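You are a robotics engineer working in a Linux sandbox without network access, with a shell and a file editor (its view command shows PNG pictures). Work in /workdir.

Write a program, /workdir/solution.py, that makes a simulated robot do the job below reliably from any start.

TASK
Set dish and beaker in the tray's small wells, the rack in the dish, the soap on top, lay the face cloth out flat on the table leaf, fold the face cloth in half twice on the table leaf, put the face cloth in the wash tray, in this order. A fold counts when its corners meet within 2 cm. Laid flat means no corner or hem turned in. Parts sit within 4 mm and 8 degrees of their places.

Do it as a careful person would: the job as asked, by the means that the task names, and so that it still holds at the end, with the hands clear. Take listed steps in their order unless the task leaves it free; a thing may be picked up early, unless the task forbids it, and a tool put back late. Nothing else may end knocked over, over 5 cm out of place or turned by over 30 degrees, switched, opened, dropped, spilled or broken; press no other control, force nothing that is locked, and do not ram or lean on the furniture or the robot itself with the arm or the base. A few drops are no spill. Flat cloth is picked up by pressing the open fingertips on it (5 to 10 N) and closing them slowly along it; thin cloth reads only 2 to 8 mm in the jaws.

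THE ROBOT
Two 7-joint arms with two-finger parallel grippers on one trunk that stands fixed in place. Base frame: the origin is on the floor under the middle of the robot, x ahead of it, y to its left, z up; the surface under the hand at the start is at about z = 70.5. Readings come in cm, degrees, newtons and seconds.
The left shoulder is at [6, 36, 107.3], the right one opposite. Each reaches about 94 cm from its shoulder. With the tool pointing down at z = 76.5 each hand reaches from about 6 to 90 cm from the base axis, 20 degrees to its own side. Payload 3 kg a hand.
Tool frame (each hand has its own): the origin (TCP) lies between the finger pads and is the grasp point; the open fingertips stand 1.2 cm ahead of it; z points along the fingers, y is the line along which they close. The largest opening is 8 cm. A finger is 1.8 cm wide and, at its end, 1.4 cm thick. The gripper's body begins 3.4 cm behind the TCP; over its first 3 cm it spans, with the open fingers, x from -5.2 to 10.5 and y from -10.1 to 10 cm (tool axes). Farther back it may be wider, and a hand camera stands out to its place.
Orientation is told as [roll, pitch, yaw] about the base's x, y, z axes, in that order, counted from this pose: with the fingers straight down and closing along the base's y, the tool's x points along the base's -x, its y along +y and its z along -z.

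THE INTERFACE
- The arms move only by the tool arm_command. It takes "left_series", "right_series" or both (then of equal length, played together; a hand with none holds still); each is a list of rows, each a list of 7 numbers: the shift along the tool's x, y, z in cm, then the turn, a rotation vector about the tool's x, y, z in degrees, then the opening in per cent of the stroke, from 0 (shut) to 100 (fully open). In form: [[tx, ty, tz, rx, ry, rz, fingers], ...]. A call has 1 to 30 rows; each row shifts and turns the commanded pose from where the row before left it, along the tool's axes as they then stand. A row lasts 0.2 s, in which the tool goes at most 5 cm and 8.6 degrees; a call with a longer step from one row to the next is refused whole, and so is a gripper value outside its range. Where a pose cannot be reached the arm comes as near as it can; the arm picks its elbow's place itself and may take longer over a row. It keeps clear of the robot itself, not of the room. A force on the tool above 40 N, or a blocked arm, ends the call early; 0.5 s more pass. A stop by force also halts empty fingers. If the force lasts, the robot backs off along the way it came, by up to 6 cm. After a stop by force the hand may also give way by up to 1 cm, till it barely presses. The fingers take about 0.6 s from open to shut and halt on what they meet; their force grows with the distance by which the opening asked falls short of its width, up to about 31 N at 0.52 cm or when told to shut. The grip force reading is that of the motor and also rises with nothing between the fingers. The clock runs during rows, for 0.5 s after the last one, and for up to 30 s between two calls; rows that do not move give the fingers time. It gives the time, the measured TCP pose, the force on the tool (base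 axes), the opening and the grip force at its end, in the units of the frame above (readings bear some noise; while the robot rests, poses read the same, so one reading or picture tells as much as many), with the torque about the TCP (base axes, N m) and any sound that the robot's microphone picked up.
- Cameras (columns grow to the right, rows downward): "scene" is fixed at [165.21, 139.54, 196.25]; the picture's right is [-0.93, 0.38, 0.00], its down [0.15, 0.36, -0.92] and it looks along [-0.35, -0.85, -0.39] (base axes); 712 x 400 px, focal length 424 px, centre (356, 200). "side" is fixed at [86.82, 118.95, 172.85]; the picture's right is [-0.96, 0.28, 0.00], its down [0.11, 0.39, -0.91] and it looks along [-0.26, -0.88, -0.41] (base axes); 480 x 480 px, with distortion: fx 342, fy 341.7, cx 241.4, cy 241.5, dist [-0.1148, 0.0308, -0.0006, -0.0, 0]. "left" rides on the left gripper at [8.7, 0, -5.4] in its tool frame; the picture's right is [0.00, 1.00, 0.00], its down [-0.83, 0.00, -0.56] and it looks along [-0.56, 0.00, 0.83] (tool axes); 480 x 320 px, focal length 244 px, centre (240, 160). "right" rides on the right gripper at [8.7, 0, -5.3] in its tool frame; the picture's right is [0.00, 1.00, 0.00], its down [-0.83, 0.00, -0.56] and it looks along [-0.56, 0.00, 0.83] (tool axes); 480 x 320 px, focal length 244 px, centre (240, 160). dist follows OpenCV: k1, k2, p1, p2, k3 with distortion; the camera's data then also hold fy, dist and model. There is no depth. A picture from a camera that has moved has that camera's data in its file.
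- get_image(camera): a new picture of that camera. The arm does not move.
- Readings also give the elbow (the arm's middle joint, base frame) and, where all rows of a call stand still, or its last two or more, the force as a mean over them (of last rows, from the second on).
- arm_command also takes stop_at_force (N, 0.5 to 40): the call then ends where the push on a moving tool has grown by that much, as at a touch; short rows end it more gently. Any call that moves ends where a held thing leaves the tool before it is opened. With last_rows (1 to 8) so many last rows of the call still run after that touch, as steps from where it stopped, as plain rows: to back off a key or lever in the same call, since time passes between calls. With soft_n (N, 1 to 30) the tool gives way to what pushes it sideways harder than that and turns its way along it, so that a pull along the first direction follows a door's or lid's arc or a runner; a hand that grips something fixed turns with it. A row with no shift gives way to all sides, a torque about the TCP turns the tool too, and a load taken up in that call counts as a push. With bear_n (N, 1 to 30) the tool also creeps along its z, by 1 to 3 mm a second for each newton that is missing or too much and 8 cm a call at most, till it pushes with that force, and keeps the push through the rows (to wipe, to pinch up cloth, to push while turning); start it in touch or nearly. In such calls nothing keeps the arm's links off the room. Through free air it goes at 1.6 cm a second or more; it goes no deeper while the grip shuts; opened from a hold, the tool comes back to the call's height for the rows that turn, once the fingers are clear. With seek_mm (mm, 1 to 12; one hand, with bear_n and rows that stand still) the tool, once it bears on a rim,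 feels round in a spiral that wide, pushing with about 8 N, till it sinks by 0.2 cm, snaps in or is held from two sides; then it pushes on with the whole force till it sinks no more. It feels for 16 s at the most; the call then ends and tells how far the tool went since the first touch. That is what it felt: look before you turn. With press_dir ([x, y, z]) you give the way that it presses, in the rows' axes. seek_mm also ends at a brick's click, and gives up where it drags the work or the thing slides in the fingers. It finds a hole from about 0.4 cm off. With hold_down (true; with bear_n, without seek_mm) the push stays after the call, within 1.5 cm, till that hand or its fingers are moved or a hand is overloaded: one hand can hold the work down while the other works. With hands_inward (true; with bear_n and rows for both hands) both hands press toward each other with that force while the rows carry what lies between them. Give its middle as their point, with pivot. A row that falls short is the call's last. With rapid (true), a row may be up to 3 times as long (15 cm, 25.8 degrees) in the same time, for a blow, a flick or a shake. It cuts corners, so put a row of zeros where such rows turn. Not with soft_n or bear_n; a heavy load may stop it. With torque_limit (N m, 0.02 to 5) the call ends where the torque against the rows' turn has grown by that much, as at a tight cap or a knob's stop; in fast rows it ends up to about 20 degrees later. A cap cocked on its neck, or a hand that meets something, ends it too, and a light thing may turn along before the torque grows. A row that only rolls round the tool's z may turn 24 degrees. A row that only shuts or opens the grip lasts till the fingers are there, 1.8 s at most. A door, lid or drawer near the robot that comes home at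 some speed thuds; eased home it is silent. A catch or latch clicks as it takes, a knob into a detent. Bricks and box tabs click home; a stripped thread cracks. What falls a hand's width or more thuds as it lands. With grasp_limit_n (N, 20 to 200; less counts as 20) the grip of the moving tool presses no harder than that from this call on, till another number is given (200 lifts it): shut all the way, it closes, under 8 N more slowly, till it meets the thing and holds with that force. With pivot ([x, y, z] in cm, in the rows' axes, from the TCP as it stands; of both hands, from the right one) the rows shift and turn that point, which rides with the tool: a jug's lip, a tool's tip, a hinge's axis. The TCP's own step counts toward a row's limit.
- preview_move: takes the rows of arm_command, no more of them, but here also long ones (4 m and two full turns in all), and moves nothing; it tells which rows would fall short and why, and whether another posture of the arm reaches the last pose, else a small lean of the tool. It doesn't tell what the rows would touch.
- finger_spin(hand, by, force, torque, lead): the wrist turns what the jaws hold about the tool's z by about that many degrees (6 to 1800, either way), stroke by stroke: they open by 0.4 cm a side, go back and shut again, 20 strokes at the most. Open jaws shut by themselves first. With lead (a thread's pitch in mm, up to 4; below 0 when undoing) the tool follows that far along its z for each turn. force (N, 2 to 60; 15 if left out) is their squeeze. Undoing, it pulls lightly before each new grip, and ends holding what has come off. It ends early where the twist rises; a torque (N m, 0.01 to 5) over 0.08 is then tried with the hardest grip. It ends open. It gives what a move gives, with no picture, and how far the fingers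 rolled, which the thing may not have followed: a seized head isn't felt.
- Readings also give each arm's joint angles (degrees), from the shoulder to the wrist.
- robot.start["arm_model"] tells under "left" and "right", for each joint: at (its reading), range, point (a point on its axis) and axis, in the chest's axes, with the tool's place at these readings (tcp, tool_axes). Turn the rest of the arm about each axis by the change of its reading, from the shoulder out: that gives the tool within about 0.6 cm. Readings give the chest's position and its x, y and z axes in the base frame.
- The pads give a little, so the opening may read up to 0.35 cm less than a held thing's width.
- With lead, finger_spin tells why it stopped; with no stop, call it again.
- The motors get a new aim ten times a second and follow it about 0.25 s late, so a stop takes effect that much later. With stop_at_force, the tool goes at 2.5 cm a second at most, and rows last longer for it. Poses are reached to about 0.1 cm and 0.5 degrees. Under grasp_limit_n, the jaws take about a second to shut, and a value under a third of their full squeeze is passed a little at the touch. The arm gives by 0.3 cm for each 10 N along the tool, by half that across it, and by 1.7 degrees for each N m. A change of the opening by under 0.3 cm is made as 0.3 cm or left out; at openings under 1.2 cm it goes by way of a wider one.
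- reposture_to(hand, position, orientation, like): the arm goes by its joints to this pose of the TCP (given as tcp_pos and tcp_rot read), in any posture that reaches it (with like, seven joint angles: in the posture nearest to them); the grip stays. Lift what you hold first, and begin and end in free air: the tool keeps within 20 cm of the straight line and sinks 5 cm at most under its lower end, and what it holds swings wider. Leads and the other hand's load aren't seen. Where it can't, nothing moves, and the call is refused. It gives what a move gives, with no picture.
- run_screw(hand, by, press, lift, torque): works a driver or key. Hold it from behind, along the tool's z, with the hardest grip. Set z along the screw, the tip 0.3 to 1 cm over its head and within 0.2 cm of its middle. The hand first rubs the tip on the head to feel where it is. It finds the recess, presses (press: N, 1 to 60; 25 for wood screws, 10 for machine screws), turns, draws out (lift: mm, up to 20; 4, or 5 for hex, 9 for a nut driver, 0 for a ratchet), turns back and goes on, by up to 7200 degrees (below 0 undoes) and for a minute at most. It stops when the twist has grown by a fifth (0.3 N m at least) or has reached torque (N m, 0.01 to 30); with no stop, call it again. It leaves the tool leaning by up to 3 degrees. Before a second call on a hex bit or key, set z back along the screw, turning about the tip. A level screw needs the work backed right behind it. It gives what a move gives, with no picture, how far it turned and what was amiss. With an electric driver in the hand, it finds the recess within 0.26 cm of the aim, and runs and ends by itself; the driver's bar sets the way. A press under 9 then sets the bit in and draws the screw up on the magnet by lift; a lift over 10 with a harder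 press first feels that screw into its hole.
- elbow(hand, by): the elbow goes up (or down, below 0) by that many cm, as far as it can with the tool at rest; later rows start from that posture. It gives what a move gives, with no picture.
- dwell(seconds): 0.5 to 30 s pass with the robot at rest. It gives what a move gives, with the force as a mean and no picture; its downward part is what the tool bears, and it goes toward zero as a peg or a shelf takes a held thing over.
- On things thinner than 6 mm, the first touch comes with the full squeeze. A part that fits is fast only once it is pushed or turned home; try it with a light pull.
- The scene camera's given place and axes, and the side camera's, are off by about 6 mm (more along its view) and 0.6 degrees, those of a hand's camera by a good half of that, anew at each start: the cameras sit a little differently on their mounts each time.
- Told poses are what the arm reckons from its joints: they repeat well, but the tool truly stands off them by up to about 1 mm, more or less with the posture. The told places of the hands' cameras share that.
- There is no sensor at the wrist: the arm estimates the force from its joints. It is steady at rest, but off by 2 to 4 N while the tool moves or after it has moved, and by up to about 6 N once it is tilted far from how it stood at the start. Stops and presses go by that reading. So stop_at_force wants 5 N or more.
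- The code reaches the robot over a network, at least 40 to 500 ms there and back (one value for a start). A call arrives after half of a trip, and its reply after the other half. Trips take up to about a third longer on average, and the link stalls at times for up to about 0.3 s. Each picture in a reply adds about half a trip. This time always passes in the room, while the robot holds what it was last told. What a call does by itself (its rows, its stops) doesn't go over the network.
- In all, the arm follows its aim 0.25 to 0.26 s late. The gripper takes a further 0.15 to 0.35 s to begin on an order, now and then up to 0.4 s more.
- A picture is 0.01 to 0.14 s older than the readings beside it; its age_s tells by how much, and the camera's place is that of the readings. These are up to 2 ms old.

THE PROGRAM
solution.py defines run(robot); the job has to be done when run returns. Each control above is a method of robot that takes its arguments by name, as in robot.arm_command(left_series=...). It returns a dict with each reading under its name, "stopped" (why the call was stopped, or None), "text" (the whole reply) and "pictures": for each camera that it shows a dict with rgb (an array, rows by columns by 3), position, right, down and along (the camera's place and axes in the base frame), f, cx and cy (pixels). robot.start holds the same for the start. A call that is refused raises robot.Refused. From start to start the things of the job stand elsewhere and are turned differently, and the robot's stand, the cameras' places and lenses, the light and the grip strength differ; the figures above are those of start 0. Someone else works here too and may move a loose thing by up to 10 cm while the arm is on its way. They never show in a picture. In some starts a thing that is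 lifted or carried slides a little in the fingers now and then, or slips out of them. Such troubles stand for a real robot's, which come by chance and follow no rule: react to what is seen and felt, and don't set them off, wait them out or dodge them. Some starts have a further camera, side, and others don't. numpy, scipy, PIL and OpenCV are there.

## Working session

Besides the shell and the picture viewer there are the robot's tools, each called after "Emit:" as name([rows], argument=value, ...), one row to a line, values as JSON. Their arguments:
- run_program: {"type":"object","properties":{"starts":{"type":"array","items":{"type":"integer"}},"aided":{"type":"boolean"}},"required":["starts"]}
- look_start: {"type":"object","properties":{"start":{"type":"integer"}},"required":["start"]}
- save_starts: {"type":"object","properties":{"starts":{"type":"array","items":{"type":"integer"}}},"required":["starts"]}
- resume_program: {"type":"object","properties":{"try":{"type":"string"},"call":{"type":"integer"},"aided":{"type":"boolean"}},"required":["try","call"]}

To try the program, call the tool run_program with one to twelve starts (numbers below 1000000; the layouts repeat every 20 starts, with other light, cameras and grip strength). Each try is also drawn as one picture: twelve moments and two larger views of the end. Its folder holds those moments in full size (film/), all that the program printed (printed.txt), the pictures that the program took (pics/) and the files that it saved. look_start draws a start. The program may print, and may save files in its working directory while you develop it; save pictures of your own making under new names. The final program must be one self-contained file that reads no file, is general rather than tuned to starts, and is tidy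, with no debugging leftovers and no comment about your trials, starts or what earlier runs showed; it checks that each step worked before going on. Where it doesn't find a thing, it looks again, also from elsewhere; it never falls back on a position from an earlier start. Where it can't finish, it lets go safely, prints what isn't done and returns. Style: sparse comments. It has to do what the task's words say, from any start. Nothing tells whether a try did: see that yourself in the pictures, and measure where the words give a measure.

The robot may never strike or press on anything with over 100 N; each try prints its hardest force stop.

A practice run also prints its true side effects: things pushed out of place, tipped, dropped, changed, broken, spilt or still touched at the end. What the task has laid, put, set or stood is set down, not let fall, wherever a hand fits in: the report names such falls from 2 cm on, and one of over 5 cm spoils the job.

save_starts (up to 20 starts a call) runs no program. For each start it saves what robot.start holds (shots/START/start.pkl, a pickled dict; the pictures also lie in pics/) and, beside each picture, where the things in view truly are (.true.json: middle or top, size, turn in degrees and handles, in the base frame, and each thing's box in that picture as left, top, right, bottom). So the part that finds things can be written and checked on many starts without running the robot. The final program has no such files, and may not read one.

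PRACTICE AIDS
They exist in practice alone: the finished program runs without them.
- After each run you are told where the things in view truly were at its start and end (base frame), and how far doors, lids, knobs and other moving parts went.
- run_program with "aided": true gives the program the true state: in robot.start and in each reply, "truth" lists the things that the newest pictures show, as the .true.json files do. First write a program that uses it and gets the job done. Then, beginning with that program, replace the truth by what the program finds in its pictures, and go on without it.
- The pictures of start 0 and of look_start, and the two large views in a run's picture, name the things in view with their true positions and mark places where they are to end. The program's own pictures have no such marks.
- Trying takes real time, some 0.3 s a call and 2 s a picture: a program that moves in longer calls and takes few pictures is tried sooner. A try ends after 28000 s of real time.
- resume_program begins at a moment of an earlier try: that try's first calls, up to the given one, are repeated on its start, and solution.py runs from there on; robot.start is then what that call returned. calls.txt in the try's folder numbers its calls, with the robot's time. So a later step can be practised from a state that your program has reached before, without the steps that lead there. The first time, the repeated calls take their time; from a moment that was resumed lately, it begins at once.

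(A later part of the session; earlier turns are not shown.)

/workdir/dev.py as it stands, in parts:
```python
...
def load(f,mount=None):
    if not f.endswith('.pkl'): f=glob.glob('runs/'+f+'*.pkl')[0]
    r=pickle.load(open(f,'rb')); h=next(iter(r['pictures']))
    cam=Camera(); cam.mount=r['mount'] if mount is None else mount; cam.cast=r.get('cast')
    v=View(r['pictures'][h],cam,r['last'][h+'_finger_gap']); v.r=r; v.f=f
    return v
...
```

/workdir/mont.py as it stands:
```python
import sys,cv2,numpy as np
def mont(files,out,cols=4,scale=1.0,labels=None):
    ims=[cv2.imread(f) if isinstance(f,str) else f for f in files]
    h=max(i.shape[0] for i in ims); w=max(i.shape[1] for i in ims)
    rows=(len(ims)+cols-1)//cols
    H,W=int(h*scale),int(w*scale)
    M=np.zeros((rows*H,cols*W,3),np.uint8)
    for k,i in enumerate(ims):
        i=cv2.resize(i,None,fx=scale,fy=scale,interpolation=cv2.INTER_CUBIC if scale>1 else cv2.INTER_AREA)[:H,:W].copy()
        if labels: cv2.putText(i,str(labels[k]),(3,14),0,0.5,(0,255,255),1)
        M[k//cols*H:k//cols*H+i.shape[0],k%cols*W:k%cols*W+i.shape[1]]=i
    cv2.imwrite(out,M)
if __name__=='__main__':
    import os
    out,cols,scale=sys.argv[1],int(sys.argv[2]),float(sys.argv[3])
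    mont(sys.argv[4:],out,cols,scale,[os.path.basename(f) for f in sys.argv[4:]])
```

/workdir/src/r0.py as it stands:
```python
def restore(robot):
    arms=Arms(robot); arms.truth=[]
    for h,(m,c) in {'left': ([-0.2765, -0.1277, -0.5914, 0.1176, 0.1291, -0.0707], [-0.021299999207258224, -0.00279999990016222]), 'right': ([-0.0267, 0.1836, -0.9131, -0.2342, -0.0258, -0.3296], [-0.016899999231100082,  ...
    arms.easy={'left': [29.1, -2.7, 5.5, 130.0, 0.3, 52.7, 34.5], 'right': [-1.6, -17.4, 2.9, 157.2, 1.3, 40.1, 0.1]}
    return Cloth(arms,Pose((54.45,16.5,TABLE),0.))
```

```bash
cd /workdir && grep '^##' runs/045_start40/log.txt | cut -c1-330; cat pv.py | head -40
```

```text
## parts done 240.8
## overview n33 area 222 [[43.5, 20.1], [45.9, 0.1], [55.7, -6.8], [56.4, 12.8]] [20.1, 11.9, 19.6, 14.7] misfit 3.7 ruck 62.7 stage None TRUE ([[47.7, 18.6, 70.8], [44.6, 8.2, 70.8], [53.2, -7.0, 70.8], [50.4, 17.5, 71.9]], 0.26)
## best_pair 7.1 {'left': '(43.6,14.8 a111 f2.9)', 'right': '(53.5,-7.3 a68 f1.9)'} ['(44.1,6.3 a144 f4.9)', '(48.6,-2.3 a157 f4.0)', '(53.5,-7.3 a68 f1.9)', '(57.4,12.5 a92 f2.4)', '(50.4,17.3 a165 f5.9)', '(47.8,18.4 a121 f5.0)', '(43.6,14.8 a111 f2.9)']
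## take_corners True {'right': ('(53.5,-7.3 a68 f1.9)', 0.66)}
## carry True [[56.4, -12.5, 72.8]]
## pull True t270
## overview n36 area 324 [[42.4, 15.2], [52.3, -18.9], [60.9, -6.6], [56.3, 15.5]] [35.5, 15.0, 22.6, 13.9] misfit 5.5 ruck 31.0 stage None TRUE ([[46.7, 17.0, 70.8], [44.6, 8.1, 70.8], [56.1, -15.0, 71.5], [47.9, 11.5, 76.3]], 0.38)
## best_pair 5.1 {'left': '(46.9,17.6 a79 f1.4)', 'right': '(60.3,-3.5 a173 f2.5)'} ['(56.2,-14.8 a45 f3.2)', '(57.5,12.3 a74 f3.1)', '(46.9,17.6 a79 f1.4)', '(43.5,14.1 a102 f4.1)']
## take_corners True {'left': ('(46.9,17.6 a79 f1.4)', 0.46)}
## carry True [[71.4, 9.6, 72.8]]
## pull True t303
## overview n39 area 457 [[44.2, 12.5], [52.5, -13.6], [55.4, -12.2], [75.1, 12.3]] [27.5, 3.2, 31.4, 30.9] misfit 1.9 ruck 38.5 stage None TRUE ([[74.3, 11.6, 71.7], [45.3, 12.0, 71.0], [53.0, -14.7, 72.8], [64.4, 6.8, 76.8]], 0.53)
## best_pair 1.7 {'left': '(45.4,12.0 a92 f0.2)', 'right': '(53.7,-14.2 a71 f1.3)'} ['(53.7,-14.2 a71 f1.3)', '(70.3,3.4 a144 f4.8)', '(74.1,11.6 a18 f4.0)', '(45.4,12.0 a92 f0.2)']
## take_corners False {'left': ('(45.4,12.0 a92 f0.2)', 3.01), 'right': ('(53.7,-14.2 a71 f1.3)', 3.02)}
## take_corners True {'left': ('(45.4,12.0 a92 f0.2)', 0.35), 'right': ('(53.7,-14.2 a71 f1.3)', 0.66)}
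## carry True [[80.4, 9.5, 102.3], [80.5, -10.8, 102.0]]
## carry True [[80.5, 9.5, 102.4], [80.6, -11.8, 102.4]]
## carry True [[80.5, 9.4, 102.6], [80.5, -12.8, 102.4]]
## carry True [[80.4, 9.3, 102.6], [80.5, -13.8, 102.6]]
## carry True [[47.0, 9.6, 73.1], [47.1, -13.8, 73.0]]
## lay True t375
## overview n45 area 714 [[45.0, 11.2], [44.6, -16.6], [74.2, -8.6], [73.9, 11.8]] [27.7, 30.7, 20.4, 28.9] misfit 0.7 ruck 8.2 stage None TRUE ([[73.7, 11.8, 71.0], [44.3, 11.4, 70.8], [44.3, -17.3, 71.7], [68.1, -0.8, 71.7]], 0.82)
## best_pair 4.5 {'left': '(74.2,-7.9 a112 f1.6)', 'right': '(43.8,-17.5 a53 f2.7)'} ['(43.8,-17.5 a53 f2.7)', '(74.2,-7.9 a112 f1.6)', '(73.9,11.9 a87 f0.0)', '(44.4,11.5 a80 f0.1)']
## take_corners True {'left': ('(74.2,-7.9 a112 f1.6)', 0.48), 'right': ('(43.8,-17.5 a53 f2.7)', 0.42)}
## carry True [[40.5, 9.4, 102.3], [40.5, -14.3, 102.2]]
## carry True [[40.4, 9.5, 102.5], [40.5, -15.4, 102.5]]
## carry True [[40.5, 9.6, 102.5], [40.5, -16.5, 102.6]]
## carry True [[40.5, 9.5, 102.5], [40.5, -17.4, 102.5]]
## carry True [[40.5, 9.5, 102.5], [40.5, -19.5, 102.5]]
## carry True [[72.7, 9.4, 72.8], [72.9, -19.6, 72.9]]
## lay True t440
## overview n49 area 721 [[57.0, 15.8], [47.7, -12.3], [76.5, -20.1], [75.0, 10.6]] [29.7, 29.8, 30.8, 18.7] misfit 0.6 ruck 1.6 stage None TRUE ([[57.4, 15.8, 71.2], [48.0, -12.4, 70.9], [76.0, -20.2, 70.8], [67.1, 6.8, 71.3]], 0.82)
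## best_pair 0.2 {'left': '(57.3,16.0 a88 f0.2)', 'right': '(48.0,-12.3 a88 f0.0)'} ['(48.0,-12.3 a88 f0.0)', '(75.9,-20.5 a78 f0.1)', '(75.6,10.5 a102 f0.8)', '(57.3,16.0 a88 f0.2)']
## take_corners True {'left': ('(57.3,16.0 a88 f0.2)', 0.46), 'right': ('(48.0,-12.3 a88 f0.0)', 0.35)}
## carry True [[80.6, 9.6, 102.2], [80.4, -14.4, 102.2]]
## carry True [[80.4, 9.5, 102.5], [80.5, -15.5, 102.5]]
## carry True [[80.4, 9.4, 102.5], [80.5, -16.3, 102.5]]
## carry True [[47.2, 9.4, 72.9], [47.1, -16.5, 72.9]]
## lay True t484
## overview n53 area 862 [[45.1, 10.8], [45.5, -17.7], [74.4, -18.6], [74.3, 11.6]] [28.5, 28.9, 30.2, 29.2] misfit 0.6 ruck 0.0 stage 0 TRUE ([[44.5, 10.7, 70.9], [44.9, -18.2, 70.8], [74.2, -18.5, 70.8], [74.1, 11.4, 70.8]], 0.98)
## take_corners True {'left': ('(74.3,11.6 a90 f0.0)', 0.42), 'right': ('(74.4,-18.6 a90 f0.0)', 0.61)}
## held ([[44.5, 10.7, 70.9], [44.9, -18.2, 70.8], [71.2, -18.4, 70.9], [70.9, 10.9, 70.8]], 0.91)
## carry True [[49.2, 9.5, 74.2], [49.3, -17.4, 74.3]]
## over ([[44.5, 10.7, 70.9], [44.9, -18.2, 70.8], [49.4, -18.9, 73.1], [49.3, 10.6, 72.9]], 0.5)
## fold_once True t519
## overview n59 area 452 [[44.6, 11.1], [45.1, -18.9], [59.9, -18.3], [59.5, 11.7]] [30.1, 14.8, 30.1, 14.9] misfit 0.5 ruck 0.0 stage 1 TRUE ([[44.4, 10.7, 70.9], [44.9, -18.2, 70.8], [45.5, -18.8, 72.2], [44.6, 10.8, 72.4]], 0.51)
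## take_side True 0.77 [52.26, 7.42, 72.4]
## held ([[46.6, 10.3, 72.2], [44.9, -18.0, 70.8], [45.4, -18.5, 72.1], [46.3, 10.6, 73.2]], 0.48)
## carry True [[52.5, -14.1, 76.1]]
## over ([[40.7, -0.7, 70.8], [44.9, -18.0, 70.8], [45.4, -18.5, 72.1], [45.1, -12.1, 75.1]], 0.34)
## fold_again True t554
## overview n64 area 294 [[41.5, 3.9], [46.7, -18.4], [60.4, -18.0], [58.5, -1.8]] [23.0, 13.7, 16.2, 18.0] misfit 2.3 ruck 19.1 stage None TRUE ([[40.6, -0.7, 70.8], [44.9, -18.0, 70.8], [45.4, -18.6, 72.0], [46.5, -18.6, 72.2]], 0.34)
## brush True t558
## overview n66 area 296 [[41.3, 3.8], [46.6, -18.3], [60.5, -18.1], [58.6, -2.0]] [22.7, 13.9, 16.2, 18.2] misfit 2.4 ruck 19.6 stage None TRUE ([[40.6, -0.7, 70.8], [44.9, -18.0, 70.8], [45.4, -18.6, 72.0], [46.5, -18.6, 72.2]], 0.34)
## best_pair 4.2 {'left': '(44.4,3.7 a106 f2.8)', 'right': '(59.6,-18.2 a91 f0.5)'} ['(45.2,-18.5 a88 f0.9)', '(59.6,-18.2 a91 f0.5)', '(59.8,-3.3 a119 f2.3)', '(44.4,3.7 a106 f2.8)', '(40.6,-0.6 a84 f0.5)']
## take_corners True {'right': ('(59.6,-18.2 a91 f0.5)', 0.43)}
## carry True [[63.4, -22.5, 72.9]]
## pull True t589
## overview n69 area 293 [[46.6, -2.6], [52.3, -25.0], [66.0, -24.6], [63.4, -8.2]] [23.1, 13.7, 16.6, 17.7] misfit 2.7 ruck 14.3 stage None TRUE ([[45.7, -7.4, 70.8], [50.7, -24.8, 70.8], [52.1, -25.3, 71.7], [52.6, -25.3, 72.2]], 0.34)
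## best_pair 3.2 {'left': '(50.0,-2.8 a108 f2.4)', 'right': '(65.2,-24.8 a86 f0.1)'} ['(50.7,-25.0 a89 f0.9)', '(65.2,-24.8 a86 f0.1)', '(65.0,-10.2 a123 f2.8)', '(50.0,-2.8 a108 f2.4)', '(45.9,-7.2 a88 f0.4)']
## take_corners True {'left': ('(50.0,-2.8 a108 f2.4)', 0.58), 'right': ('(65.2,-24.8 a86 f0.1)', 0.42)}
## carry True [[40.4, 9.4, 102.2], [40.2, -10.9, 101.9]]
## carry True [[40.5, 9.6, 102.5], [40.4, -12.0, 102.5]]
## carry True [[40.6, 9.5, 102.5], [40.5, -13.0, 102.6]]
## carry True [[40.4, 9.5, 102.5], [40.6, -14.0, 102.4]]
## carry True [[40.5, 9.5, 102.5], [40.5, -15.0, 102.6]]
## carry True [[40.6, 9.5, 102.5], [40.5, -16.0, 102.4]]
## carry True [[73.9, 9.6, 73.0], [73.9, -15.9, 73.1]]
## lay True t651
# top views of overviews with the chosen grips: pv.py out RUN:n ...
import sys,pickle,glob,re,ast,numpy as np,cv2
src=''.join(open('src/'+f).read() for f in('00_head.py','10_vision.py','20_motion.py','30_parts.py','40_cloth.py')); exec(src)
from mont import mont
ims=[];lab=[]
for a in sys.argv[2:]:
    run,ns=a.split(':'); L=open(f'runs/{run}/log.txt').readlines()
    for n in map(int,ns.split(',')):
        views=[]
        for k in(n-1,n):
            r=pickle.load(open(glob.glob(f'runs/{run}/L{k:03d}_*')[0],'rb')); c=Camera(); c.mount[:]=r['mount']; c.cast=r['cast']
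            views.append(View(next(iter(r['pictures'].values())),c,8))
        i=[i for i,l in enumerate(L) if l.startswith(f'## overview n{n} ')][0]
        q=np.array(ast.literal_eval(re.search(r'area \d+ (\[\[.*?\]\])',L[i]).group(1))); m=q.mean(0)
        g=Grid(m-24,m+24,0.15); im=sample(views[1].image,g.pixels(views[1],TABLE+.5)); im=np.ascontiguousarray(np.clip(im[...,::-1]*190,0,255).astype(np.uint8))
        P=lambda p:tuple(int(v) for v in g.cell(p)[::-1])
        t=ast.literal_eval(L[i].split('TRUE')[1].strip())
        for k,c in enumerate(t[0] if t else []): cv2.circle(im,P(c),4,(0,0,255),1); cv2.putText(im,'%d %.1f'%(k,c[2]-70.8),P(c),0,0.4,(0,0,255),1)
        act=''
        for l in L[i+1:]:
            if l.startswith('## overview'): break
            if l.startswith('## take_corners'):
                for x,y,gp in re.findall(r"'\((-?[\d.]+),(-?[\d.]+) .*?', ([\d.]+)",l): cv2.drawMarker(im,P((float(x),float(y))),(255,0,0),1,10,2); act+=' '+gp
            if l.split()[0]=='##' and l.split()[1] in('pull','lay','shake_out'): act+=' '+l.split()[1]
        ims.append(im); lab.append(run[9:]+' n%d'%n+act)
mont(ims,sys.argv[1],5,1.0,lab)
```

```bash
cd /workdir && cat f2.py; sed -i 's/    k=min(k for k in range(i,len(L)) if L\[k\].startswith(.## overview.)); /    ks=[k for k in range(i,len(L)) if L[k].startswith("## overview")]\n    if not ks: continue\n    k=ks[0]; /' f2.py; python3 f2.py 045 | tail -4; echo; grep -h '^misfit' runs/0{06,26,27,39,45}_start*/log.txt | awk '$4!="" && $3!="None"{d=$4-$3; if (d>0.25||d<-0.25) print $2,$3,$4}' | sort | uniq -c | sort -k2,2 -k4,4n | awk '{printf "%s %s>%s; ",$2,$3,$4}'; echo; for d in runs/0{06,26,27,39,45}_start*; do grep -A2 "pick-grip.* 5\.[34][0-9])" $d/log.txt | grep -o "[0-9.]*) $" | tr -d ')\n' | sed 's/$/|/';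 done | tr -d '\n' | cut -c1-2500
```

```text
import sys,glob,re,ast,numpy as np
r=lambda a:str(np.round(a,1).tolist()).replace(' ','')
rows=[]
for d in sorted(sum([glob.glob('runs/'+a+'*') for a in sys.argv[1:]],[])):
    L=open(d+'/log.txt').readlines(); idx=None
    T=lambda k:np.array(ast.literal_eval(L[k].split('TRUE')[1].strip())[0])
    for i,l in enumerate(L):
        if l.startswith('## overview') and 'stage 0' in l:
            c0=T(i); m=c0.mean(0); idx=sorted(range(4),key=lambda k:(np.degrees(np.arctan2(*(c0[k]-m)[1::-1]))-90)%360); flat=c0[idx]
        if l.startswith('## fold_again'):
            j=max(k for k in range(i) if L[k].startswith('## overview')); h=T(j)[idx]
            k=min(k for k in range(i,len(L)) if L[k].startswith('## overview')); q=T(k)[idx]; q=q-q[1]
            g=[x for x in range(j,i) if 'pinch-grip' in L[x]]
            P=[ast.literal_eval(re.search(r"\('r', (\[.*?\]), .*?\], ([\d.]+)\)",L[x]).group(1)) for x in g]; G=[float(re.search(r"\], ([\d.]+)\)",L[x]).group(1)) for x in g]
            mv=[x for x in range(j,i) if 'carry-move' in L[x]]; ge=re.search(r"\], ([\d.]+)\)",L[mv[0]]).group(1) if mv else '-'
            ov=[x for x in range(j,i) if L[x].startswith('## over ')]; o=np.array(ast.literal_eval(L[ov[0]][8:])[0])[idx] if ov else h
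            print(d[-2:],L[k].split()[2],'L%s R%s'%(r((h[3]-h[0])[:2]),r((h[2]-h[1])[:2])),'z%.1f'%(h[3,2]-70.8),'fin%.1f'%(h[0,1]-P[0][1]-G[0]/2),'g%.2f/%s'%(G[-1],ge),'lag%s'%r((o-o[1])[[3,0],1]),'in%s out%s'%(r(q[3,:2]),r(q[0])),'r'+re.search(r'ruck ([\d.]+)',L[k]).group(1),'a'+L[k].split()[4],re.search(r'stage (\w)',L[k]).group(1))

beaker 6.0>[-0.02,; beaker 6.0>[-0.07,; beaker 6.0>[-0.1,; beaker 6.0>[-0.11,; beaker 6.0>[-0.14,; beaker 6.0>[-0.21,; beaker 6.0>[-0.52,; beaker 6.0>[-0.63,; beaker 6.0>[0.01,; beaker 5.7>6.0; dish 2.01>[-0.19,; dish 2.23>[-0.12,; dish 2.3>[-0.01,; dish 2.3>[-0.04,; dish 2.3>[-0.06,; dish 2.3>[-0.07,; dish 2.3>[0.0,; dish 2.3>[0.08,; dish 2.15>2.41; dish 2.15>2.42; dish 2.15>2.78; rack 1.79>[-0.02,; rack 1.8>[-0.02,; rack 1.8>[-0.13,; rack 1.8>[-0.16,; rack 1.8>[0.25,; rack 2.34>[0.17,; rack 1.8>[-0.01,; rack 1.7>2.22; rack 1.7>2.3; rack 1.7>2.43; rack 1.7>2.46; soap 1.9>[-0.11,; soap 1.9>[-0.18,; soap 1.9>[-0.2,; soap 1.9>[0.03,; soap 1.9>[0.06,; soap 1.9>[-0.02,; 
5.34 5.34 5.34 5.34 5.34 5.34 |5.38 5.38 5.38 |5.36 5.36 5.36 5.36 5.36 5.36 |5.35 5.35 5.35 |5.33 5.33 5.33 5.33 5.33 5.33 |5.38 5.38 5.38 5.37 5.37 5.37 |5.38 5.38 5.38 5.38 5.38 5.38 |5.38 5.38 5.38 5.38 5.38 5.38 |5.35 5.35 5.35 5.35 5.35 5.35 |5.36 5.36 5.36 |5.38 5.38 5.38 5.35 5.35 5.35 |5.38 5.38 5.38 |5.31 5.31 5.31 5.31 5.31 5.31 |5.38 5.38 5.38 5.38 5.38 5.38 |5.38 5.38 5.38 5.38 5.38 5.38 |5.35 5.35 5.35 5.35 5.35 5.35 |5.36 5.36 5.36 |5.38 5.38 5.38 5.38 5.38 5.38 |5.38 5.38 5.38 |5.31 5.31 5.31 5.31 5.31 5.31 |5.33 5.33 5.33 5.33 5.33 5.33 |5.32 5.32 5.32 |5.38 5.38 5.38 5.38 5.38 5.38 |5.38 5.38 5.38 5.38 5.38 5.38 |5.37 5.37 5.37 5.37 5.37 5.37 |5.34 5.34 5.34 5.34 5.34 5.34 |5.37 5.37 5.37 5.34 5.28 5.28 |5.36 5.36 5.36 5.36 5.36 5.36 |5.36 5.36 5.36 5.36 5.36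 5.36 |5.36 5.36 5.36 5.36 5.36 5.36 |5.35 5.35 5.35 |5.38 5.38 5.38 5.38 5.38 5.38 |5.36 5.36 5.36 5.36 5.36 5.36 |5.38 5.38 5.38 5.38 5.38 5.38 |5.32 5.32 5.32 5.32 5.32 5.32 |5.38 5.38 5.38 5.38 5.38 5.38 |5.37 5.37 5.37 5.37 5.37 5.37 |5.34 5.34 5.34 |5.39 5.34 5.28 |5.33 5.33 5.33 5.33 5.33 5.33 |  File "/workdir/f2.py", line 15
    g=[x for x in range(j,i) if 'pinch-grip' in L[x]]
IndentationError: unexpected indent
```

```bash
cd /workdir && cat src/10_vision.py; cat mock.py | head -80
```

```text
# ---------------------------------------------------------------- pictures

class Camera:
    """What is learnt about a hand camera: its mount's error and its colour cast."""

    def __init__(self):
        self.mount = np.zeros(6)
        self.cast = None

    def balanced(self, rgb):
        """The picture scaled so that the grey table reads (1, 1, 1)."""
        image = rgb.astype(np.float32)
        coarse = cv2.blur(image, (5, 5))[::3, ::3].reshape(-1, 3) + 1
        chroma = np.log(coarse[:, [0, 2]] / coarse[:, [1]])
        grey = bright = coarse[:, 1] > np.percentile(coarse[:, 1], 30)
        cast = np.zeros(2) if self.cast is None else self.cast
        for radius in (0.25, 0.15, 0.08, 0.05) if self.cast is None else (0.06,):
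            near = bright & (np.linalg.norm(chroma - cast, axis=1) < radius)
            if near.sum() > 300:
                cast, grey = np.median(chroma[near], axis=0), near
        self.cast = cast if self.cast is None else 0.8 * self.cast + 0.2 * cast
        white = np.median(coarse[grey, 1]) * np.exp([self.cast[0], 0, self.cast[1]])
        return image / white.astype(np.float32)


def sample(image, uv):
    """Bilinear samples of an image at an array of (column, row) points."""
    grid = uv.reshape(uv.shape[0], -1, 2).astype(np.float32)
    values = cv2.remap(image, grid, None, cv2.INTER_LINEAR)
    return values.reshape(uv.shape[:-1] + image.shape[2:])


class View:
    """A hand camera's picture; it follows later corrections of that camera's mount."""

    def __init__(self, picture, camera, gap):
        self.mount = camera.mount
        self.told_place = np.array(picture["position"], float)
        told = np.array([picture["right"], picture["down"], picture["along"]], float).T
        self.told_axes = Rotation.from_matrix(told).as_matrix()
        self.focal = picture["f"]
        self.centre = np.array([picture["cx"], picture["cy"]]) - 0.5
        self.image = camera.balanced(picture["rgb"])
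        self.smooth = cv2.GaussianBlur(self.image, (0, 0), 0.9) + 0.02
        red, green, blue = np.log(self.smooth).transpose(2, 0, 1)
        self.hue = np.degrees(np.arctan2(blue - green, red - green))
        self.saturation = np.hypot(blue - green, red - green)
        rows, columns = np.indices(self.hue.shape)
        fingers = (rows > self.centre[1] + 56) & (abs(columns - self.centre[0]) > 12.5 * gap - 18)
        self.clear = (~fingers).astype(np.float32)
        self.clear[:2] = self.clear[-2:] = self.clear[:, :2] = self.clear[:, -2:] = 0
        self.maps = {}

    def frame(self):
        spin = Rotation.from_rotvec(np.radians(self.mount[3:])).as_matrix()
        return self.told_place + self.told_axes @ self.mount[:3], self.told_axes @ spin

    @property
    def place(self):
        return self.frame()[0]

    def project(self, points):
        place, axes = self.frame()
        local = (np.asarray(points, float) - place) @ axes
        return self.centre + self.focal * local[..., :2] / np.maximum(local[..., 2:], 0.5)

    def colour(self, name):
        """How much each pixel has the named colour, from 0 to 1."""
        if name not in self.maps:
            if name == "grey":
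                match = 2.5 - self.saturation / 0.08
            elif name == "cool":
                match = 1.2 - 4 * np.log(self.smooth[..., 0] / self.smooth[..., 2])
            else:
                hue, tolerance, least = COLOURS[name]
                match = np.clip(2.0 - 1.5 * abs(wrap(self.hue - hue)) / tolerance, 0, 1)
                match *= np.clip(2.0 * self.saturation / least - 1.5, 0, 1)
            if name == "yellow":
                match *= np.clip((self.smooth[..., 0] - 0.4) * 6, 0, 1)
            self.maps[name] = np.clip(match, 0, 1).astype(np.float32)
        return self.maps[name]

    def without(self, shape, pose):
        """This view, with what the thing hides left out."""
        plan = outline(shape)[0] * 1.12
        body = np.vstack([np.c_[plan, np.full(len(plan), z)] for z in (0, shape.height)])
        hull = cv2.convexHull(self.project(pose.point(body)).astype(np.int32))
        view = copy(self)
        view.clear = cv2.fillConvexPoly(self.clear.copy(), hull, 0)
        return view


class Grid:
    """A top view of a patch of the table: rows run along x, columns along y."""

    def __init__(self, low, high, step):
        self.low, self.step = np.array(low[:2], float), step
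        shape = np.ceil((np.array(high[:2]) - self.low) / step).astype(int) + 1
        self.xy = self.low + step * np.indices(shape).transpose(1, 2, 0)

    def cell(self, xy):
        return (np.asarray(xy)[..., :2] - self.low) / self.step

    def pixels(self, view, z):
        return view.project(np.dstack([self.xy, np.full(self.xy.shape[:2], z)]))

    def merge(self, views, z, channel):
        """Mean of a channel over the views at height z, and how many views see each cell."""
        total = count = 0.0
        for view in views:
            uv = self.pixels(view, z)
            seen = sample(view.clear, uv)
            total, count = total + seen * sample(channel(view), uv), count + seen
        return total / np.maximum(count, 1e-3), count


# ---------------------------------------------------------------- rigid things

def outline(shape):
    """Points round the shape's plan, set in by its bevel, and their outward normals."""
    radius = shape.corner - shape.bevel
    half = np.array([shape.length, shape.width]) / 2 - shape.corner
    if half.max() < 0.01:
        normals = direction(np.arange(0, 360, 6.0)).T
        return radius * normals, normals
    points, normals = [], []
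    for k, sign in product((0, 1), (1, -1)):
        normal = sign * np.eye(2)[k]
        reach = half[1 - k] - 0.15
        spots = np.linspace(-reach, reach, int(np.clip(7 * reach, 12, 36)))
        if shape.name == "rack" and k == 0:
            # Only the runners reach the rack's ends.
            spots = np.outer((1, -1), np.linspace(1.7, reach, 5)).ravel()
        for s in spots:
            points.append(normal * (half[k] + radius) + s * np.eye(2)[1 - k])
            normals.append(normal)
    return np.array(points), np.array(normals)


def visible_edge(view, shape, pose):
    """The outline as this view sees it, in the thing's own axes, with image normals."""
    plan, normals = outline(shape)
    eye = (view.place - pose.foot) @ pose.axes
    facing = ((eye[:2] - plan) * normals).sum(axis=1)
    # Seen at a grazing angle, the tray's wall mirrors the table.
    keep = (facing < 0) | (facing > 0.35 * eye[2]) | (shape is not TRAY)
    plan, normals, wall_shows = plan[keep], normals[keep], facing[keep] > shape.bevel
    z = np.where(wall_shows & (not shape.glossy), shape.bevel, shape.height - shape.bevel)
    local = np.c_[plan, z]
    uv = view.project(pose.point(local))
    along = view.project(pose.point(local + 0.05 * np.c_[across(normals.T).T, 0 * z])) - uv
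    outward = across(along.T).T / np.maximum(np.linalg.norm(along, axis=1, keepdims=True), 1e-9)
    rim = view.project(pose.point(local + 0.05 * np.c_[normals, 0 * z])) - uv
    outward *= np.sign((outward * rim).sum(axis=1, keepdims=True))
    bulge = view.focal * shape.bevel / np.linalg.norm(eye - local, axis=1)
    return local, outward, bulge[:, None] * outward


def edge_strength(view, shape, line, profile):
    """Along lines that run outward: the contrast, and where the colours suit the thing's edge."""
    def change(values, gap):
        return values[:, 6 + gap:values.shape[1] - 6 + gap] - values[:, 6 - gap:-6 - gap]

    if shape.colour == "hole":
        light = np.log(profile.sum(axis=2) + 0.3)
        return change(light, 1), (sample(view.colour("tan"), line)[:, 12:] > 0.4) & (change(light, 5) > 0.15)
    own = sample(view.colour(shape.colour), line)
    slope = np.linalg.norm(change(profile, 1), axis=2)
    inside, outside = np.maximum(own[:, :-12], own[:, 2:-10]) > 0.4, own[:, 12:] < 0.4
    if shape.colour in ("blue", "tan"):
        warmth = (profile[..., 0] - profile[..., 2]) * (1 if shape.colour == "tan" else -1)
        slope += 2 * np.clip(-change(warmth, 1), -0.02, None)
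        outside = (outside & (change(warmth, 4) < -0.015)) | (change(warmth, 4) < -0.075)
    return slope, inside & outside


def match_edge(view, shape, pose, reach):
    """Find the thing's edge within `reach` pixels of where the pose puts it."""
    local, outward, bulge = visible_edge(view, shape, pose)
    uv = view.project(pose.point(local)) + bulge
    steps = np.arange(-reach - 3, reach + 3.1, 0.5)
    line = uv[:, None] + steps[:, None] * outward[:, None]
    aside = across(outward.T).T[:, None]
    profile = sum(sample(view.image, line + k * aside) for k in (-1, 0, 1)) / 3
    profile = ndimage.gaussian_filter1d(profile, 1.2, axis=1)
    slope, plausible = edge_strength(view, shape, line, profile)
    score, clear = slope * plausible, sample(view.clear, line)
    rows, best = np.arange(len(uv)), score[:, 1:-1].argmax(axis=1) + 1
    before, peak, after = (slope[rows, best + k] for k in (-1, 0, 1))
    shift = np.clip((after - before) / np.maximum(2 * (2 * peak - before - after), 1e-6), -1, 1)
    offset = steps[6:-6][best] + 0.5 * shift
    seen = clear[:, len(steps) // 2] > 0.99
    found = seen & (score[rows, best] > 0.05) & (clear[rows, best + 6] > 0.99)
    target = uv + offset[:, None] * outward - bulge
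    return local[found], outward[found], target[found], offset[found], int(seen.sum())


def fit(pairs, poses, free=(0, 1, 5), mounts=(), reaches=(7, 4, 2.5), spread=None):
    """Fit poses (by shape) and camera mounts to the edges seen in (view, shape) pairs."""
    shapes, free = list(poses), list(free)
    spread = np.array([3, 3, 3, 20, 20, 20] if spread is None else spread, float)

    def apply(x):
        for k, mount in enumerate(mounts):
            mount[:] = x[len(shapes) * len(free) + 6 * k:][:6]
        moved = {}
        for k, shape in enumerate(shapes):
            delta = np.zeros(6)
            delta[free] = x[k * len(free):][:len(free)]
            moved[shape] = poses[shape].nudged(delta)
        return moved

    def residuals(x, matches, softness):
        now = apply(x)
        misses = np.concatenate([((view.project(now[shape].point(local)) - target) * outward).sum(axis=1)
                                 for view, shape, (local, outward, target, _, _) in matches])
        return np.r_[np.sign(misses) * softness * np.sqrt(np.log1p((misses / softness) ** 2)), x / scale]

    scale = np.concatenate([spread[free]] * len(shapes) + [np.full(6, 0.3)] * len(mounts))
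    x = np.concatenate([np.zeros(len(shapes) * len(free))] + [m.copy() for m in mounts])
    for reach in reaches:
        now = apply(x)
        matches = [(view, shape, match_edge(view, shape, now[shape], reach)) for view, shape in pairs]
        for softness in (reach / 2, reach / 6):
            x = least_squares(residuals, x, args=(matches, softness), x_scale=scale, max_nfev=10).x
    return apply(x)


def support(views, shape, pose, within=1.3):
    """The share of the outline in view that lies on a matching edge, and the share in view."""
    matches = [match_edge(view, shape, pose, 3) for view in views]
    seen = sum(m[4] for m in matches)
    hits = sum(int((abs(m[3]) < within).sum()) for m in matches)
    return hits / max(seen, 1), max(m[4] for m in matches) / len(outline(shape)[0])


def footprint(shape, yaw, xy, margin=0.0):
    """Which of the offsets xy lie within the shape's plan, grown by a margin."""
    local = np.stack([xy @ direction(yaw), xy @ direction(yaw + 90)], axis=-1)
    half = np.array([shape.length, shape.width]) / 2 - shape.corner
    return np.linalg.norm(np.maximum(abs(local) - half, 0), axis=-1) < shape.corner + margin


def candidates(views, shape, low, high, base, count=3):
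    """Likely poses on a level at height `base`, from a top view of the thing's colour."""
    step = 0.8 if shape is TRAY else 0.3
    size = int((np.hypot(shape.length, shape.width) / 2 + 1.5) / step)
    grid = Grid(np.array(low[:2]) - size * step, np.array(high[:2]) + size * step, step)
    top = base + shape.height
    colour, seen = grid.merge(views, top, lambda v: v.colour(shape.colour))
    if shape.colour == "blue":
        dark, _ = grid.merge(views, top, lambda v: v.colour("blue") * (v.saturation > 0.85))
        colour = (colour + dark) / 2 if shape is BEAKER else colour - 0.3 * dark
    colour = (colour * (seen > 0.5)).astype(np.float32)
    offsets = step * (np.indices((2 * size + 1,) * 2).transpose(1, 2, 0) - size)
    yaws = [0] if shape is BEAKER else range(0, 180, 10)
    scores = []
    for yaw in yaws:
        body = footprint(shape, yaw, offsets)
        ring = footprint(shape, yaw, offsets, 1.4) & ~body
        kernel = body / body.sum() - 0.7 * ring / ring.sum()
        scores.append(cv2.filter2D(colour, -1, kernel.astype(np.float32)))
    scores = np.array(scores)
    scores[:, :size] = scores[:, -size:] = scores[:, :, :size] = scores[:, :, -size:] = -1
    found = []
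    while len(found) < count and scores.max() > 0.2:
        k, i, j = np.unravel_index(scores.argmax(), scores.shape)
        found.append((scores[k, i, j], Pose(at(grid.xy[i, j], base), float(yaws[k]))))
        scores[:, np.linalg.norm(grid.xy - grid.xy[i, j], axis=2) < 0.45 * shape.width] = -1
    return found


def detect(views, shape, low, high, levels=(TABLE,), within=1.3, taken=()):
    """The thing's pose within a box of the table, away from spots already taken, or None.

    With several levels to try, its height and tilt are fitted too.
    """
    best, best_score = None, 0.0
    pairs, free = [(view, shape) for view in views], range(6) if len(levels) > 1 else (0, 1, 5)
    for base in levels:
        for likeness, guess in candidates(views, shape, low, high, base):
            if any(dist(guess.foot, spot) < 3 for spot in taken):
                continue
            pose = fit(pairs, {shape: guess}, free, reaches=(9, 5, 3), spread=(3, 3, 1, 6, 6, 20))[shape]
            share, shown = support(views, shape, pose, within)
            if share >= 0.5 and shown > 0.5 and share + likeness / 2 > best_score:
                best, best_score = pose, share + likeness / 2
    return best


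"""offline smoke test of the cloth code: kinematic robot, flat green polygon"""
from dev import *
import sys
class Fake:
    class Refused(Exception): pass
    def __init__(s,poly,rng,flaky=0):
        s.poly=np.array(poly,float); s.rng=rng; s.flaky=flaky; s.layers=1; s.worst=[99,0]; s.t=0
        s.p={h:parked(h)[0].copy() for h in HANDS}; s.a={h:tool_axes() for h in HANDS}; s.g={h:8. for h in HANDS}; s.start=s.state()
    def state(s,stopped=None):
        d={'stopped':stopped,'text':'','clock':s.t}; sep=dist(s.p['left'],s.p['right'])
        for h in HANDS:
            d[h+'_tcp_pos']=s.p[h].tolist(); d[h+'_tcp_rot']=Rotation.from_matrix(s.a[h]@np.diag([-1.,1,-1])).as_euler('xyz',degrees=True).tolist()
            d[h+'_force']=[0,-SIDE[h]*3*max(sep-25,0)*(s.g[h]<1),0]; d[h+'_finger_gap']=s.g[h]; d[h+'_joint angles']=[0]*7
        return d
    def arm_command(s,left_series=None,right_series=None,**o):
        for h,rows in(('left',left_series),('right',right_series)):
            assert rows is None or 1<=len(rows)<=30
            for r in rows or []:
                assert np.linalg.norm(r[:3])<=5 and np.linalg.norm(r[3:6])<=8.6 and 0<=r[6]<=100,r
                s.p[h]=s.p[h]+s.a[h]@r[:3]; s.a[h]=s.a[h]@Rotation.from_rotvec(r[3:6],degrees=True).as_matrix()
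                s.g[h]=max(r[6]*.08,.45*s.layers); st=stretch(h,s.p[h],s.a[h]); s.worst=[min(s.worst[0],st),max(s.worst[1],st)]
                if st>70.5 or st<21.5: s.bad=getattr(s,'bad',set())|{(sys._getframe(3).f_code.co_name,sys._getframe(4).f_code.co_name,h,int(st))}
        s.t+=.2*len(left_series or right_series)+.7
        return s.state('stop' if s.rng.random()<s.flaky else None)
    def reposture_to(s,hand,position,orientation,like=None):
        s.p[hand]=np.array(position); s.a[hand]=tool_axes(*orientation[::-1]); return s.state()
    def get_image(s,camera):
        a=s.a[camera]; pos=s.p[camera]+a@CAMERA_AT; R,D,A=a@[0,1,0],a@CAMERA_DOWN,a@CAMERA_ALONG
        v,u=np.indices((320,480)); ray=((u-239.5)/244)[...,None]*R+((v-159.5)/244)[...,None]*D+A
        t=(TABLE+.3+(s.layers-1)*.2-pos[2])/np.minimum(ray[...,2],-1e-3); xy=pos[:2]+t[...,None]*ray[...,:2]
        m=cv2.fillPoly(np.zeros((1400,2000),np.uint8),[np.round((s.poly[:,::-1]+(100,0))*10).astype(np.int32)],1)
        g=cv2.remap(m,((xy[...,1]+100)*10).astype(np.float32),(xy[...,0]*10).astype(np.float32),cv2.INTER_NEAREST)>0
        rgb=np.where(g[...,None],[55,105,70],[120,120,120])+s.rng.normal(0,2,(320,480,3))
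        return {'pictures':{camera:dict(rgb=rgb.astype(np.uint8),position=pos,right=R,down=D,along=A,f=244,cx=240,cy=160)}}
def rect(c,w,l): return [np.array(c)+d for d in((-w/2,l/2),(-w/2,-l/2),(w/2,-l/2),(w/2,l/2))]
def trial(X,Y,flaky=0,seed=0,folded=None):
    m=np.array([X-10,Y-27]); blob=m+np.array([(-4,11),(-8,8),(-7,0),(-6,-6),(3,-14),(9,-5),(8,4),(3,9)])
    rb=Fake(blob,np.random.default_rng(seed),flaky); ar=Arms(rb); pa=Parts(ar); pa.poses[TRAY]=Pose((X-1,Y,TABLE),0.); pa.leaf_x=X; pa.find_tray=lambda:None; cl=Cloth(ar,pa); acts=[]
    if folded is not None: rb.poly=np.array(rect(cl.home+folded,15,15))
    def hook(name,after):
        f=getattr(cl,name)
        def g(*a,**k):
            r=f(*a,**k); acts.append(name)
            if r is not False: rb.poly,rb.layers=after(); rb.poly=np.array(rb.poly)
            return r
        setattr(cl,name,g)
    hook('shake_out',lambda:(cl.home+blob-m-(2,6),1)); hook('pull',lambda:(rb.poly+(1,0),1)); hook('lay',lambda:(rect(cl.home,29.4,29.4),1)); hook('fold_once',lambda:(rect(cl.home-(7.5,0),14.9,29.9),2))
    hook('fold_again',lambda:(rect(cl.home-(7.5,7.5),15.2,15.4),4)); hook('stow',lambda:(rect(cl.well,15.3,14.8),4))
    try: cl.put_away()
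    except Failed as e: acts.append(str(e))
    try:
        rb.poly=np.array(rect(cl.home-(7.5,7.5),13,13.5)); cl.middle=cl.home; cl.brush(cl.overview(4)); pa.sits=lambda s:True; pa.confirm(BEAKER); pa.confirm(SOAP); ar.opening['left']=0; ar.withdraw()
    except Failed as e: acts.append(str(e))
    print(X,Y,' '.join(a[:6] for a in acts),np.round(rb.worst,1),int(rb.t),sorted({b[:3] for b in getattr(rb,'bad',[])}))
if __name__=='__main__':
    for X,Y in((45.5,16.5),(45.5,36.5),(60.5,36.5),(65.5,31.5),(60.5,21.5)): trial(X,Y)
    for k in range(2): trial(55.5,26.5,.05,k)
    for X,Y in((45.5,16.5),(45.5,36.5),(65.5,31.5)):
        for f in((-7.5,-7.5),(-4,28)): trial(X,Y,folded=f)
```

```bash
cd /workdir && python3 - <<'E'
s=open('f2.py').read()
import re
s=s.replace('''        ks=[k for k in range(i,len(L)) if L[k].startswith("## overview")]
    if not ks: continue
    k=ks[0]; ''','''        ks=[k for k in range(i,len(L)) if L[k].startswith("## overview")]
            if not ks: continue
            k=ks[0]; ''')
open('f2.py','w').write(s)
E
python3 f2.py 045 | tail -4; grep -l "carry-move.* 5\.2[0-9])" runs/*/log.txt; python3 - <<'E'
import pickle,glob,numpy as np
# true depth of held part under the TCP at misfit pictures
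out={}
for f in sorted(glob.glob('/workdir/runs/0[234]*/L*misfit*.pkl')):
    r=pickle.load(open(f,'rb')); l=r['last']; p=np.array(l['left_tcp_pos']); g=l['left_finger_gap']
    for t in r['truth']:
        n=t['name']; W={'beaker':5.4,'soap dish':5.8,'soap rack':4.6,'bar of soap':4.2}.get(n)
        if W and abs(g-W+.05)<.2 and 'centre' in t and np.linalg.norm(np.array(t['centre'])[:2]-p[:2])<4:
            b=p[2]-(t['centre'][2]-t['size'][2]/2); nom={'beaker':5.7,'soap dish':2.15,'soap rack':1.7,'bar of soap':1.55}[n]
            out.setdefault((n,f.split('/')[3]),[]).append((round(b-nom,2),g,t.get('tilt')))
for n in('beaker','soap dish','soap rack','bar of soap'):
    print(n,len([k for k in out if k[0]==n]),[(k[1][:3]+k[1][-2:],v) for k,v in out.items() if k[0]==n and max(abs(x[0]) for x in v)>.35])
E
```

```text
48 n50 L[0.1,-0.5] R[0.7,-1.0] z1.4 fin0.9 g0.91/0.81 lag[6.2,6.6] in[2.0,-2.5] out[1.1,-0.6,1.9] r3.7 a239 N
49 n46 L[-0.4,-0.5] R[-0.1,-0.4] z1.3 fin0.6 g0.90/0.81 lag[6.5,7.7] in[0.3,-0.8] out[0.4,0.5,2.3] r1.3 a230 2
50 n61 L[-0.4,-0.4] R[0.4,-0.1] z1.2 fin0.5 g0.82/0.64 lag[5.7,9.7] in[0.9,-1.6] out[0.7,-0.5,2.0] r0.0 a229 2
52 n48 L[-0.5,-0.6] R[0.0,-0.5] z1.4 fin0.6 g0.86/0.83 lag[6.7,7.7] in[0.2,-0.9] out[0.6,0.4,2.5] r0.8 a229 2
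runs/006_start15/log.txt
runs/026_start25/log.txt
runs/027_start25/log.txt
runs/039_start34/log.txt
runs/039_start36/log.txt
runs/039_start53/log.txt
runs/045_start40/log.txt
runs/045_start42/log.txt
runs/045_start51/log.txt
beaker 43 []
soap dish 44 [('03934', [(np.float64(1.31), 5.76, 0), (np.float64(0.26), 5.76, 14), (np.float64(0.18), 5.76, 16), (np.float64(0.15), 5.76, 16), (np.float64(0.16), 5.76, 16), (np.float64(0.15), 5.76, 16), (np.float64(-0.22), 5.79, 2), (np.float64(-0.21), 5.79, 2), (np.float64(-0.25), 5.79, 2)]), ('04540', [(np.float64(0.58), 5.78, 0)])]
soap rack 43 [('02728', [(np.float64(0.71), 4.49, 0)]), ('03927', [(np.float64(0.54), 4.51, 1)]), ('03932', [(np.float64(0.57), 4.5, 1)]), ('03935', [(np.float64(0.66), 4.5, 0)])]
bar of soap 43 []
```

```bash
cd /workdir && cat calln.py res.py src/e16.py; grep '^## overview.*stage [12]' runs/045_start4[27]/log.txt | cut -c1-60; python3 - <<'E'
import pickle,glob,cv2,numpy as np
from mont import mont
ims=[];lab=[]
for run,ns in(('045_start42',(39,40,44,45)),('045_start47',(41,42,46,47)),('045_start50',(55,56,60,61))):
    for n in ns:
        f=glob.glob(f'runs/{run}/L{n:03d}_*')[0]; r=pickle.load(open(f,'rb')); p=next(iter(r['pictures'].values()))
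        t=[t for t in r['truth'] if t['name']=='face cloth'][0]; d=np.array(t['centre'])-p['position']; z=d@p['along']
        u,v=int(p['cx']+p['f']*(d@p['right'])/z),int(p['cy']+p['f']*(d@p['down'])/z)
        im=np.pad(p['rgb'][...,::-1],((150,150),(150,150),(0,0)))[v+150-75:v+150+75,u+150-110:u+150+110]
        im=np.clip(im*(150/np.percentile(im,70)),0,255).astype(np.uint8)
        ims.append(cv2.resize(im,None,fx=1.6,fy=1.6,interpolation=cv2.INTER_CUBIC)); lab.append(f[9:26]+' top%.1f'%(t['top_z']-70.5))
mont(ims,'v/a.png',4,1,lab)
E
```

```text
import sys
n=int(sys.argv[2]); print([l.split()[0] for l in open(f'runs/{sys.argv[1]}/calls.txt') if 'get_image' in l][n])
import sys,glob,pickle,json,numpy as np
run=sys.argv[1]; s=int(run.split('start')[1])%20
M={}
for f in sorted(glob.glob(f'runs/{run}/L*.pkl')):
    r=pickle.load(open(f,'rb')); M[next(iter(r['pictures']))]=(r['mount'].round(4).tolist(),None if r['cast'] is None else r['cast'].round(4).tolist())
st=pickle.load(open(f'shots/{s}/start.pkl','rb'))
tray=[t for f in glob.glob(f'shots/{s}/pics/*.true.json') for t in json.load(open(f))['things'] if t['name']=='wash tray' and 'centre' in t][0]['centre']
open('src/r0.py','w').write(f'''def restore(robot):
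    arms=Arms(robot); arms.truth=[]
    for h,(m,c) in {M}.items(): arms.cameras[h].mount[:]=m; arms.cameras[h].cast=None if c is None else np.array(c)
    arms.easy={ {h:list(st[h+"_joint angles"]) for h in("left","right")} }
    parts=Parts(arms); parts.poses[TRAY]=Pose(({tray[0]-0.05},{tray[1]},TABLE),0.); parts.leaf_x={tray[0]+0.95}; parts.seated=list(SEATS)
    cl=Cloth(arms,parts); cl.middle=cl.home+(-6,4); return cl
''')
import os
RUN=int(os.path.basename(os.getcwd())[:3])
def tc(arms): return np.array(true_thing(arms,'face cloth','own_corners')['own_corners'])
VAR={41:dict(inset=3.0,op=5.0,tilt=35,short=6.1,z=3.6,off=0.8,wide=0,hs=(2.6,2.2,1.8)),
     42:dict(inset=3.3,op=5.2,tilt=30,short=6.6,z=3.6,off=2.3,wide=0,hs=(2.6,2.2)),
     43:dict(inset=3.3,op=5.2,tilt=30,short=6.6,z=3.6,off=2.3,wide=1,hs=(2.5,2.5)),
 44:dict(inset=2.65,op=4.2,tilt=45,short=5.0,z=4.4,off=0,wide=1,hs=(2.5,))}
def run(robot):
    v=VAR[RUN]; cl=restore(robot); arms=cl.arms
    quad=np.array([[40.0,-4.4],[40.5,-34.7],[54.9,-34.0],[55.0,-4.1]])
    pin=Pinch(v['inset'],v['op'],2)
    left = unit(quad[0] + quad[3] - quad[1] - quad[2]); near=across(left)
    axes=facing(near)
    G={'right':(at((quad[0]+quad[3])/2+v['off']*near-v['inset']*left,TOUCH),axes)}
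    cl.hover(G,pin); arms.look('right'); C0=tc(arms)
    idx=sorted(range(4),key=lambda k:(C0[k,1]<-20,C0[k,2]))
    ok=cl.pinch(G,pin,{'right':-left}); arms.look('right')
    p,ax=arms.pose('right'); print(ok,arms.gap('right'))
    end = at((quad[1] + quad[2]) / 2 + v['short'] * left+(v['off']+0.3+v.get('xo',0))*near, TOUCH + v['z'])
    pts=arch(p,end,10 if v['z']<4 else 9)
    def rel():
        arms.look('right'); C=tc(arms)[idx]; return (C-C[2]).round(1)[[3,1,0]].tolist(),C[2].round(1).tolist()
    ok=arms.move({'right':[(q,turn(at(near,0),-v['tilt']*min(1,(k+1)/8))@ax) for k,q in enumerate(pts)]},speed=2.2)
    cl.let_go(['right'],pin)
    e=(quad[1]+quad[2])/2; sa=facing(-left) if v['wide'] else axes
    arms.opening['right']=8 if v['wide'] else 0.6
    for h in v['hs']:
        z=TABLE+TIP+h
        arms.move({'right':[(at(e+10.5*left,TABLE+14),sa)]}); print('b,in,out',*rel())
        arms.move({'right':[(at(e+10.5*left,z+2),sa),(at(e+9.5*left,z),sa),(at(e+7*left,z),sa),(at(e+4*left,z+2),sa),(at(e+1*left,z+4.5),sa)]},speed=2.5)
    cl.middle=quad.mean(0)-6*left; P=cl.overview(4); print('end b,in,out',*rel(),'ruck %.1f'%P.rucked,cl.stage(P))
runs/045_start42/log.txt:## overview n40 area 444 [[36.2, 16
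runs/045_start42/log.txt:## overview n45 area 229 [[35.8, 2.
runs/045_start47/log.txt:## overview n42 area 445 [[46.0, 11
runs/045_start47/log.txt:## overview n47 area 228 [[45.7, -3
```

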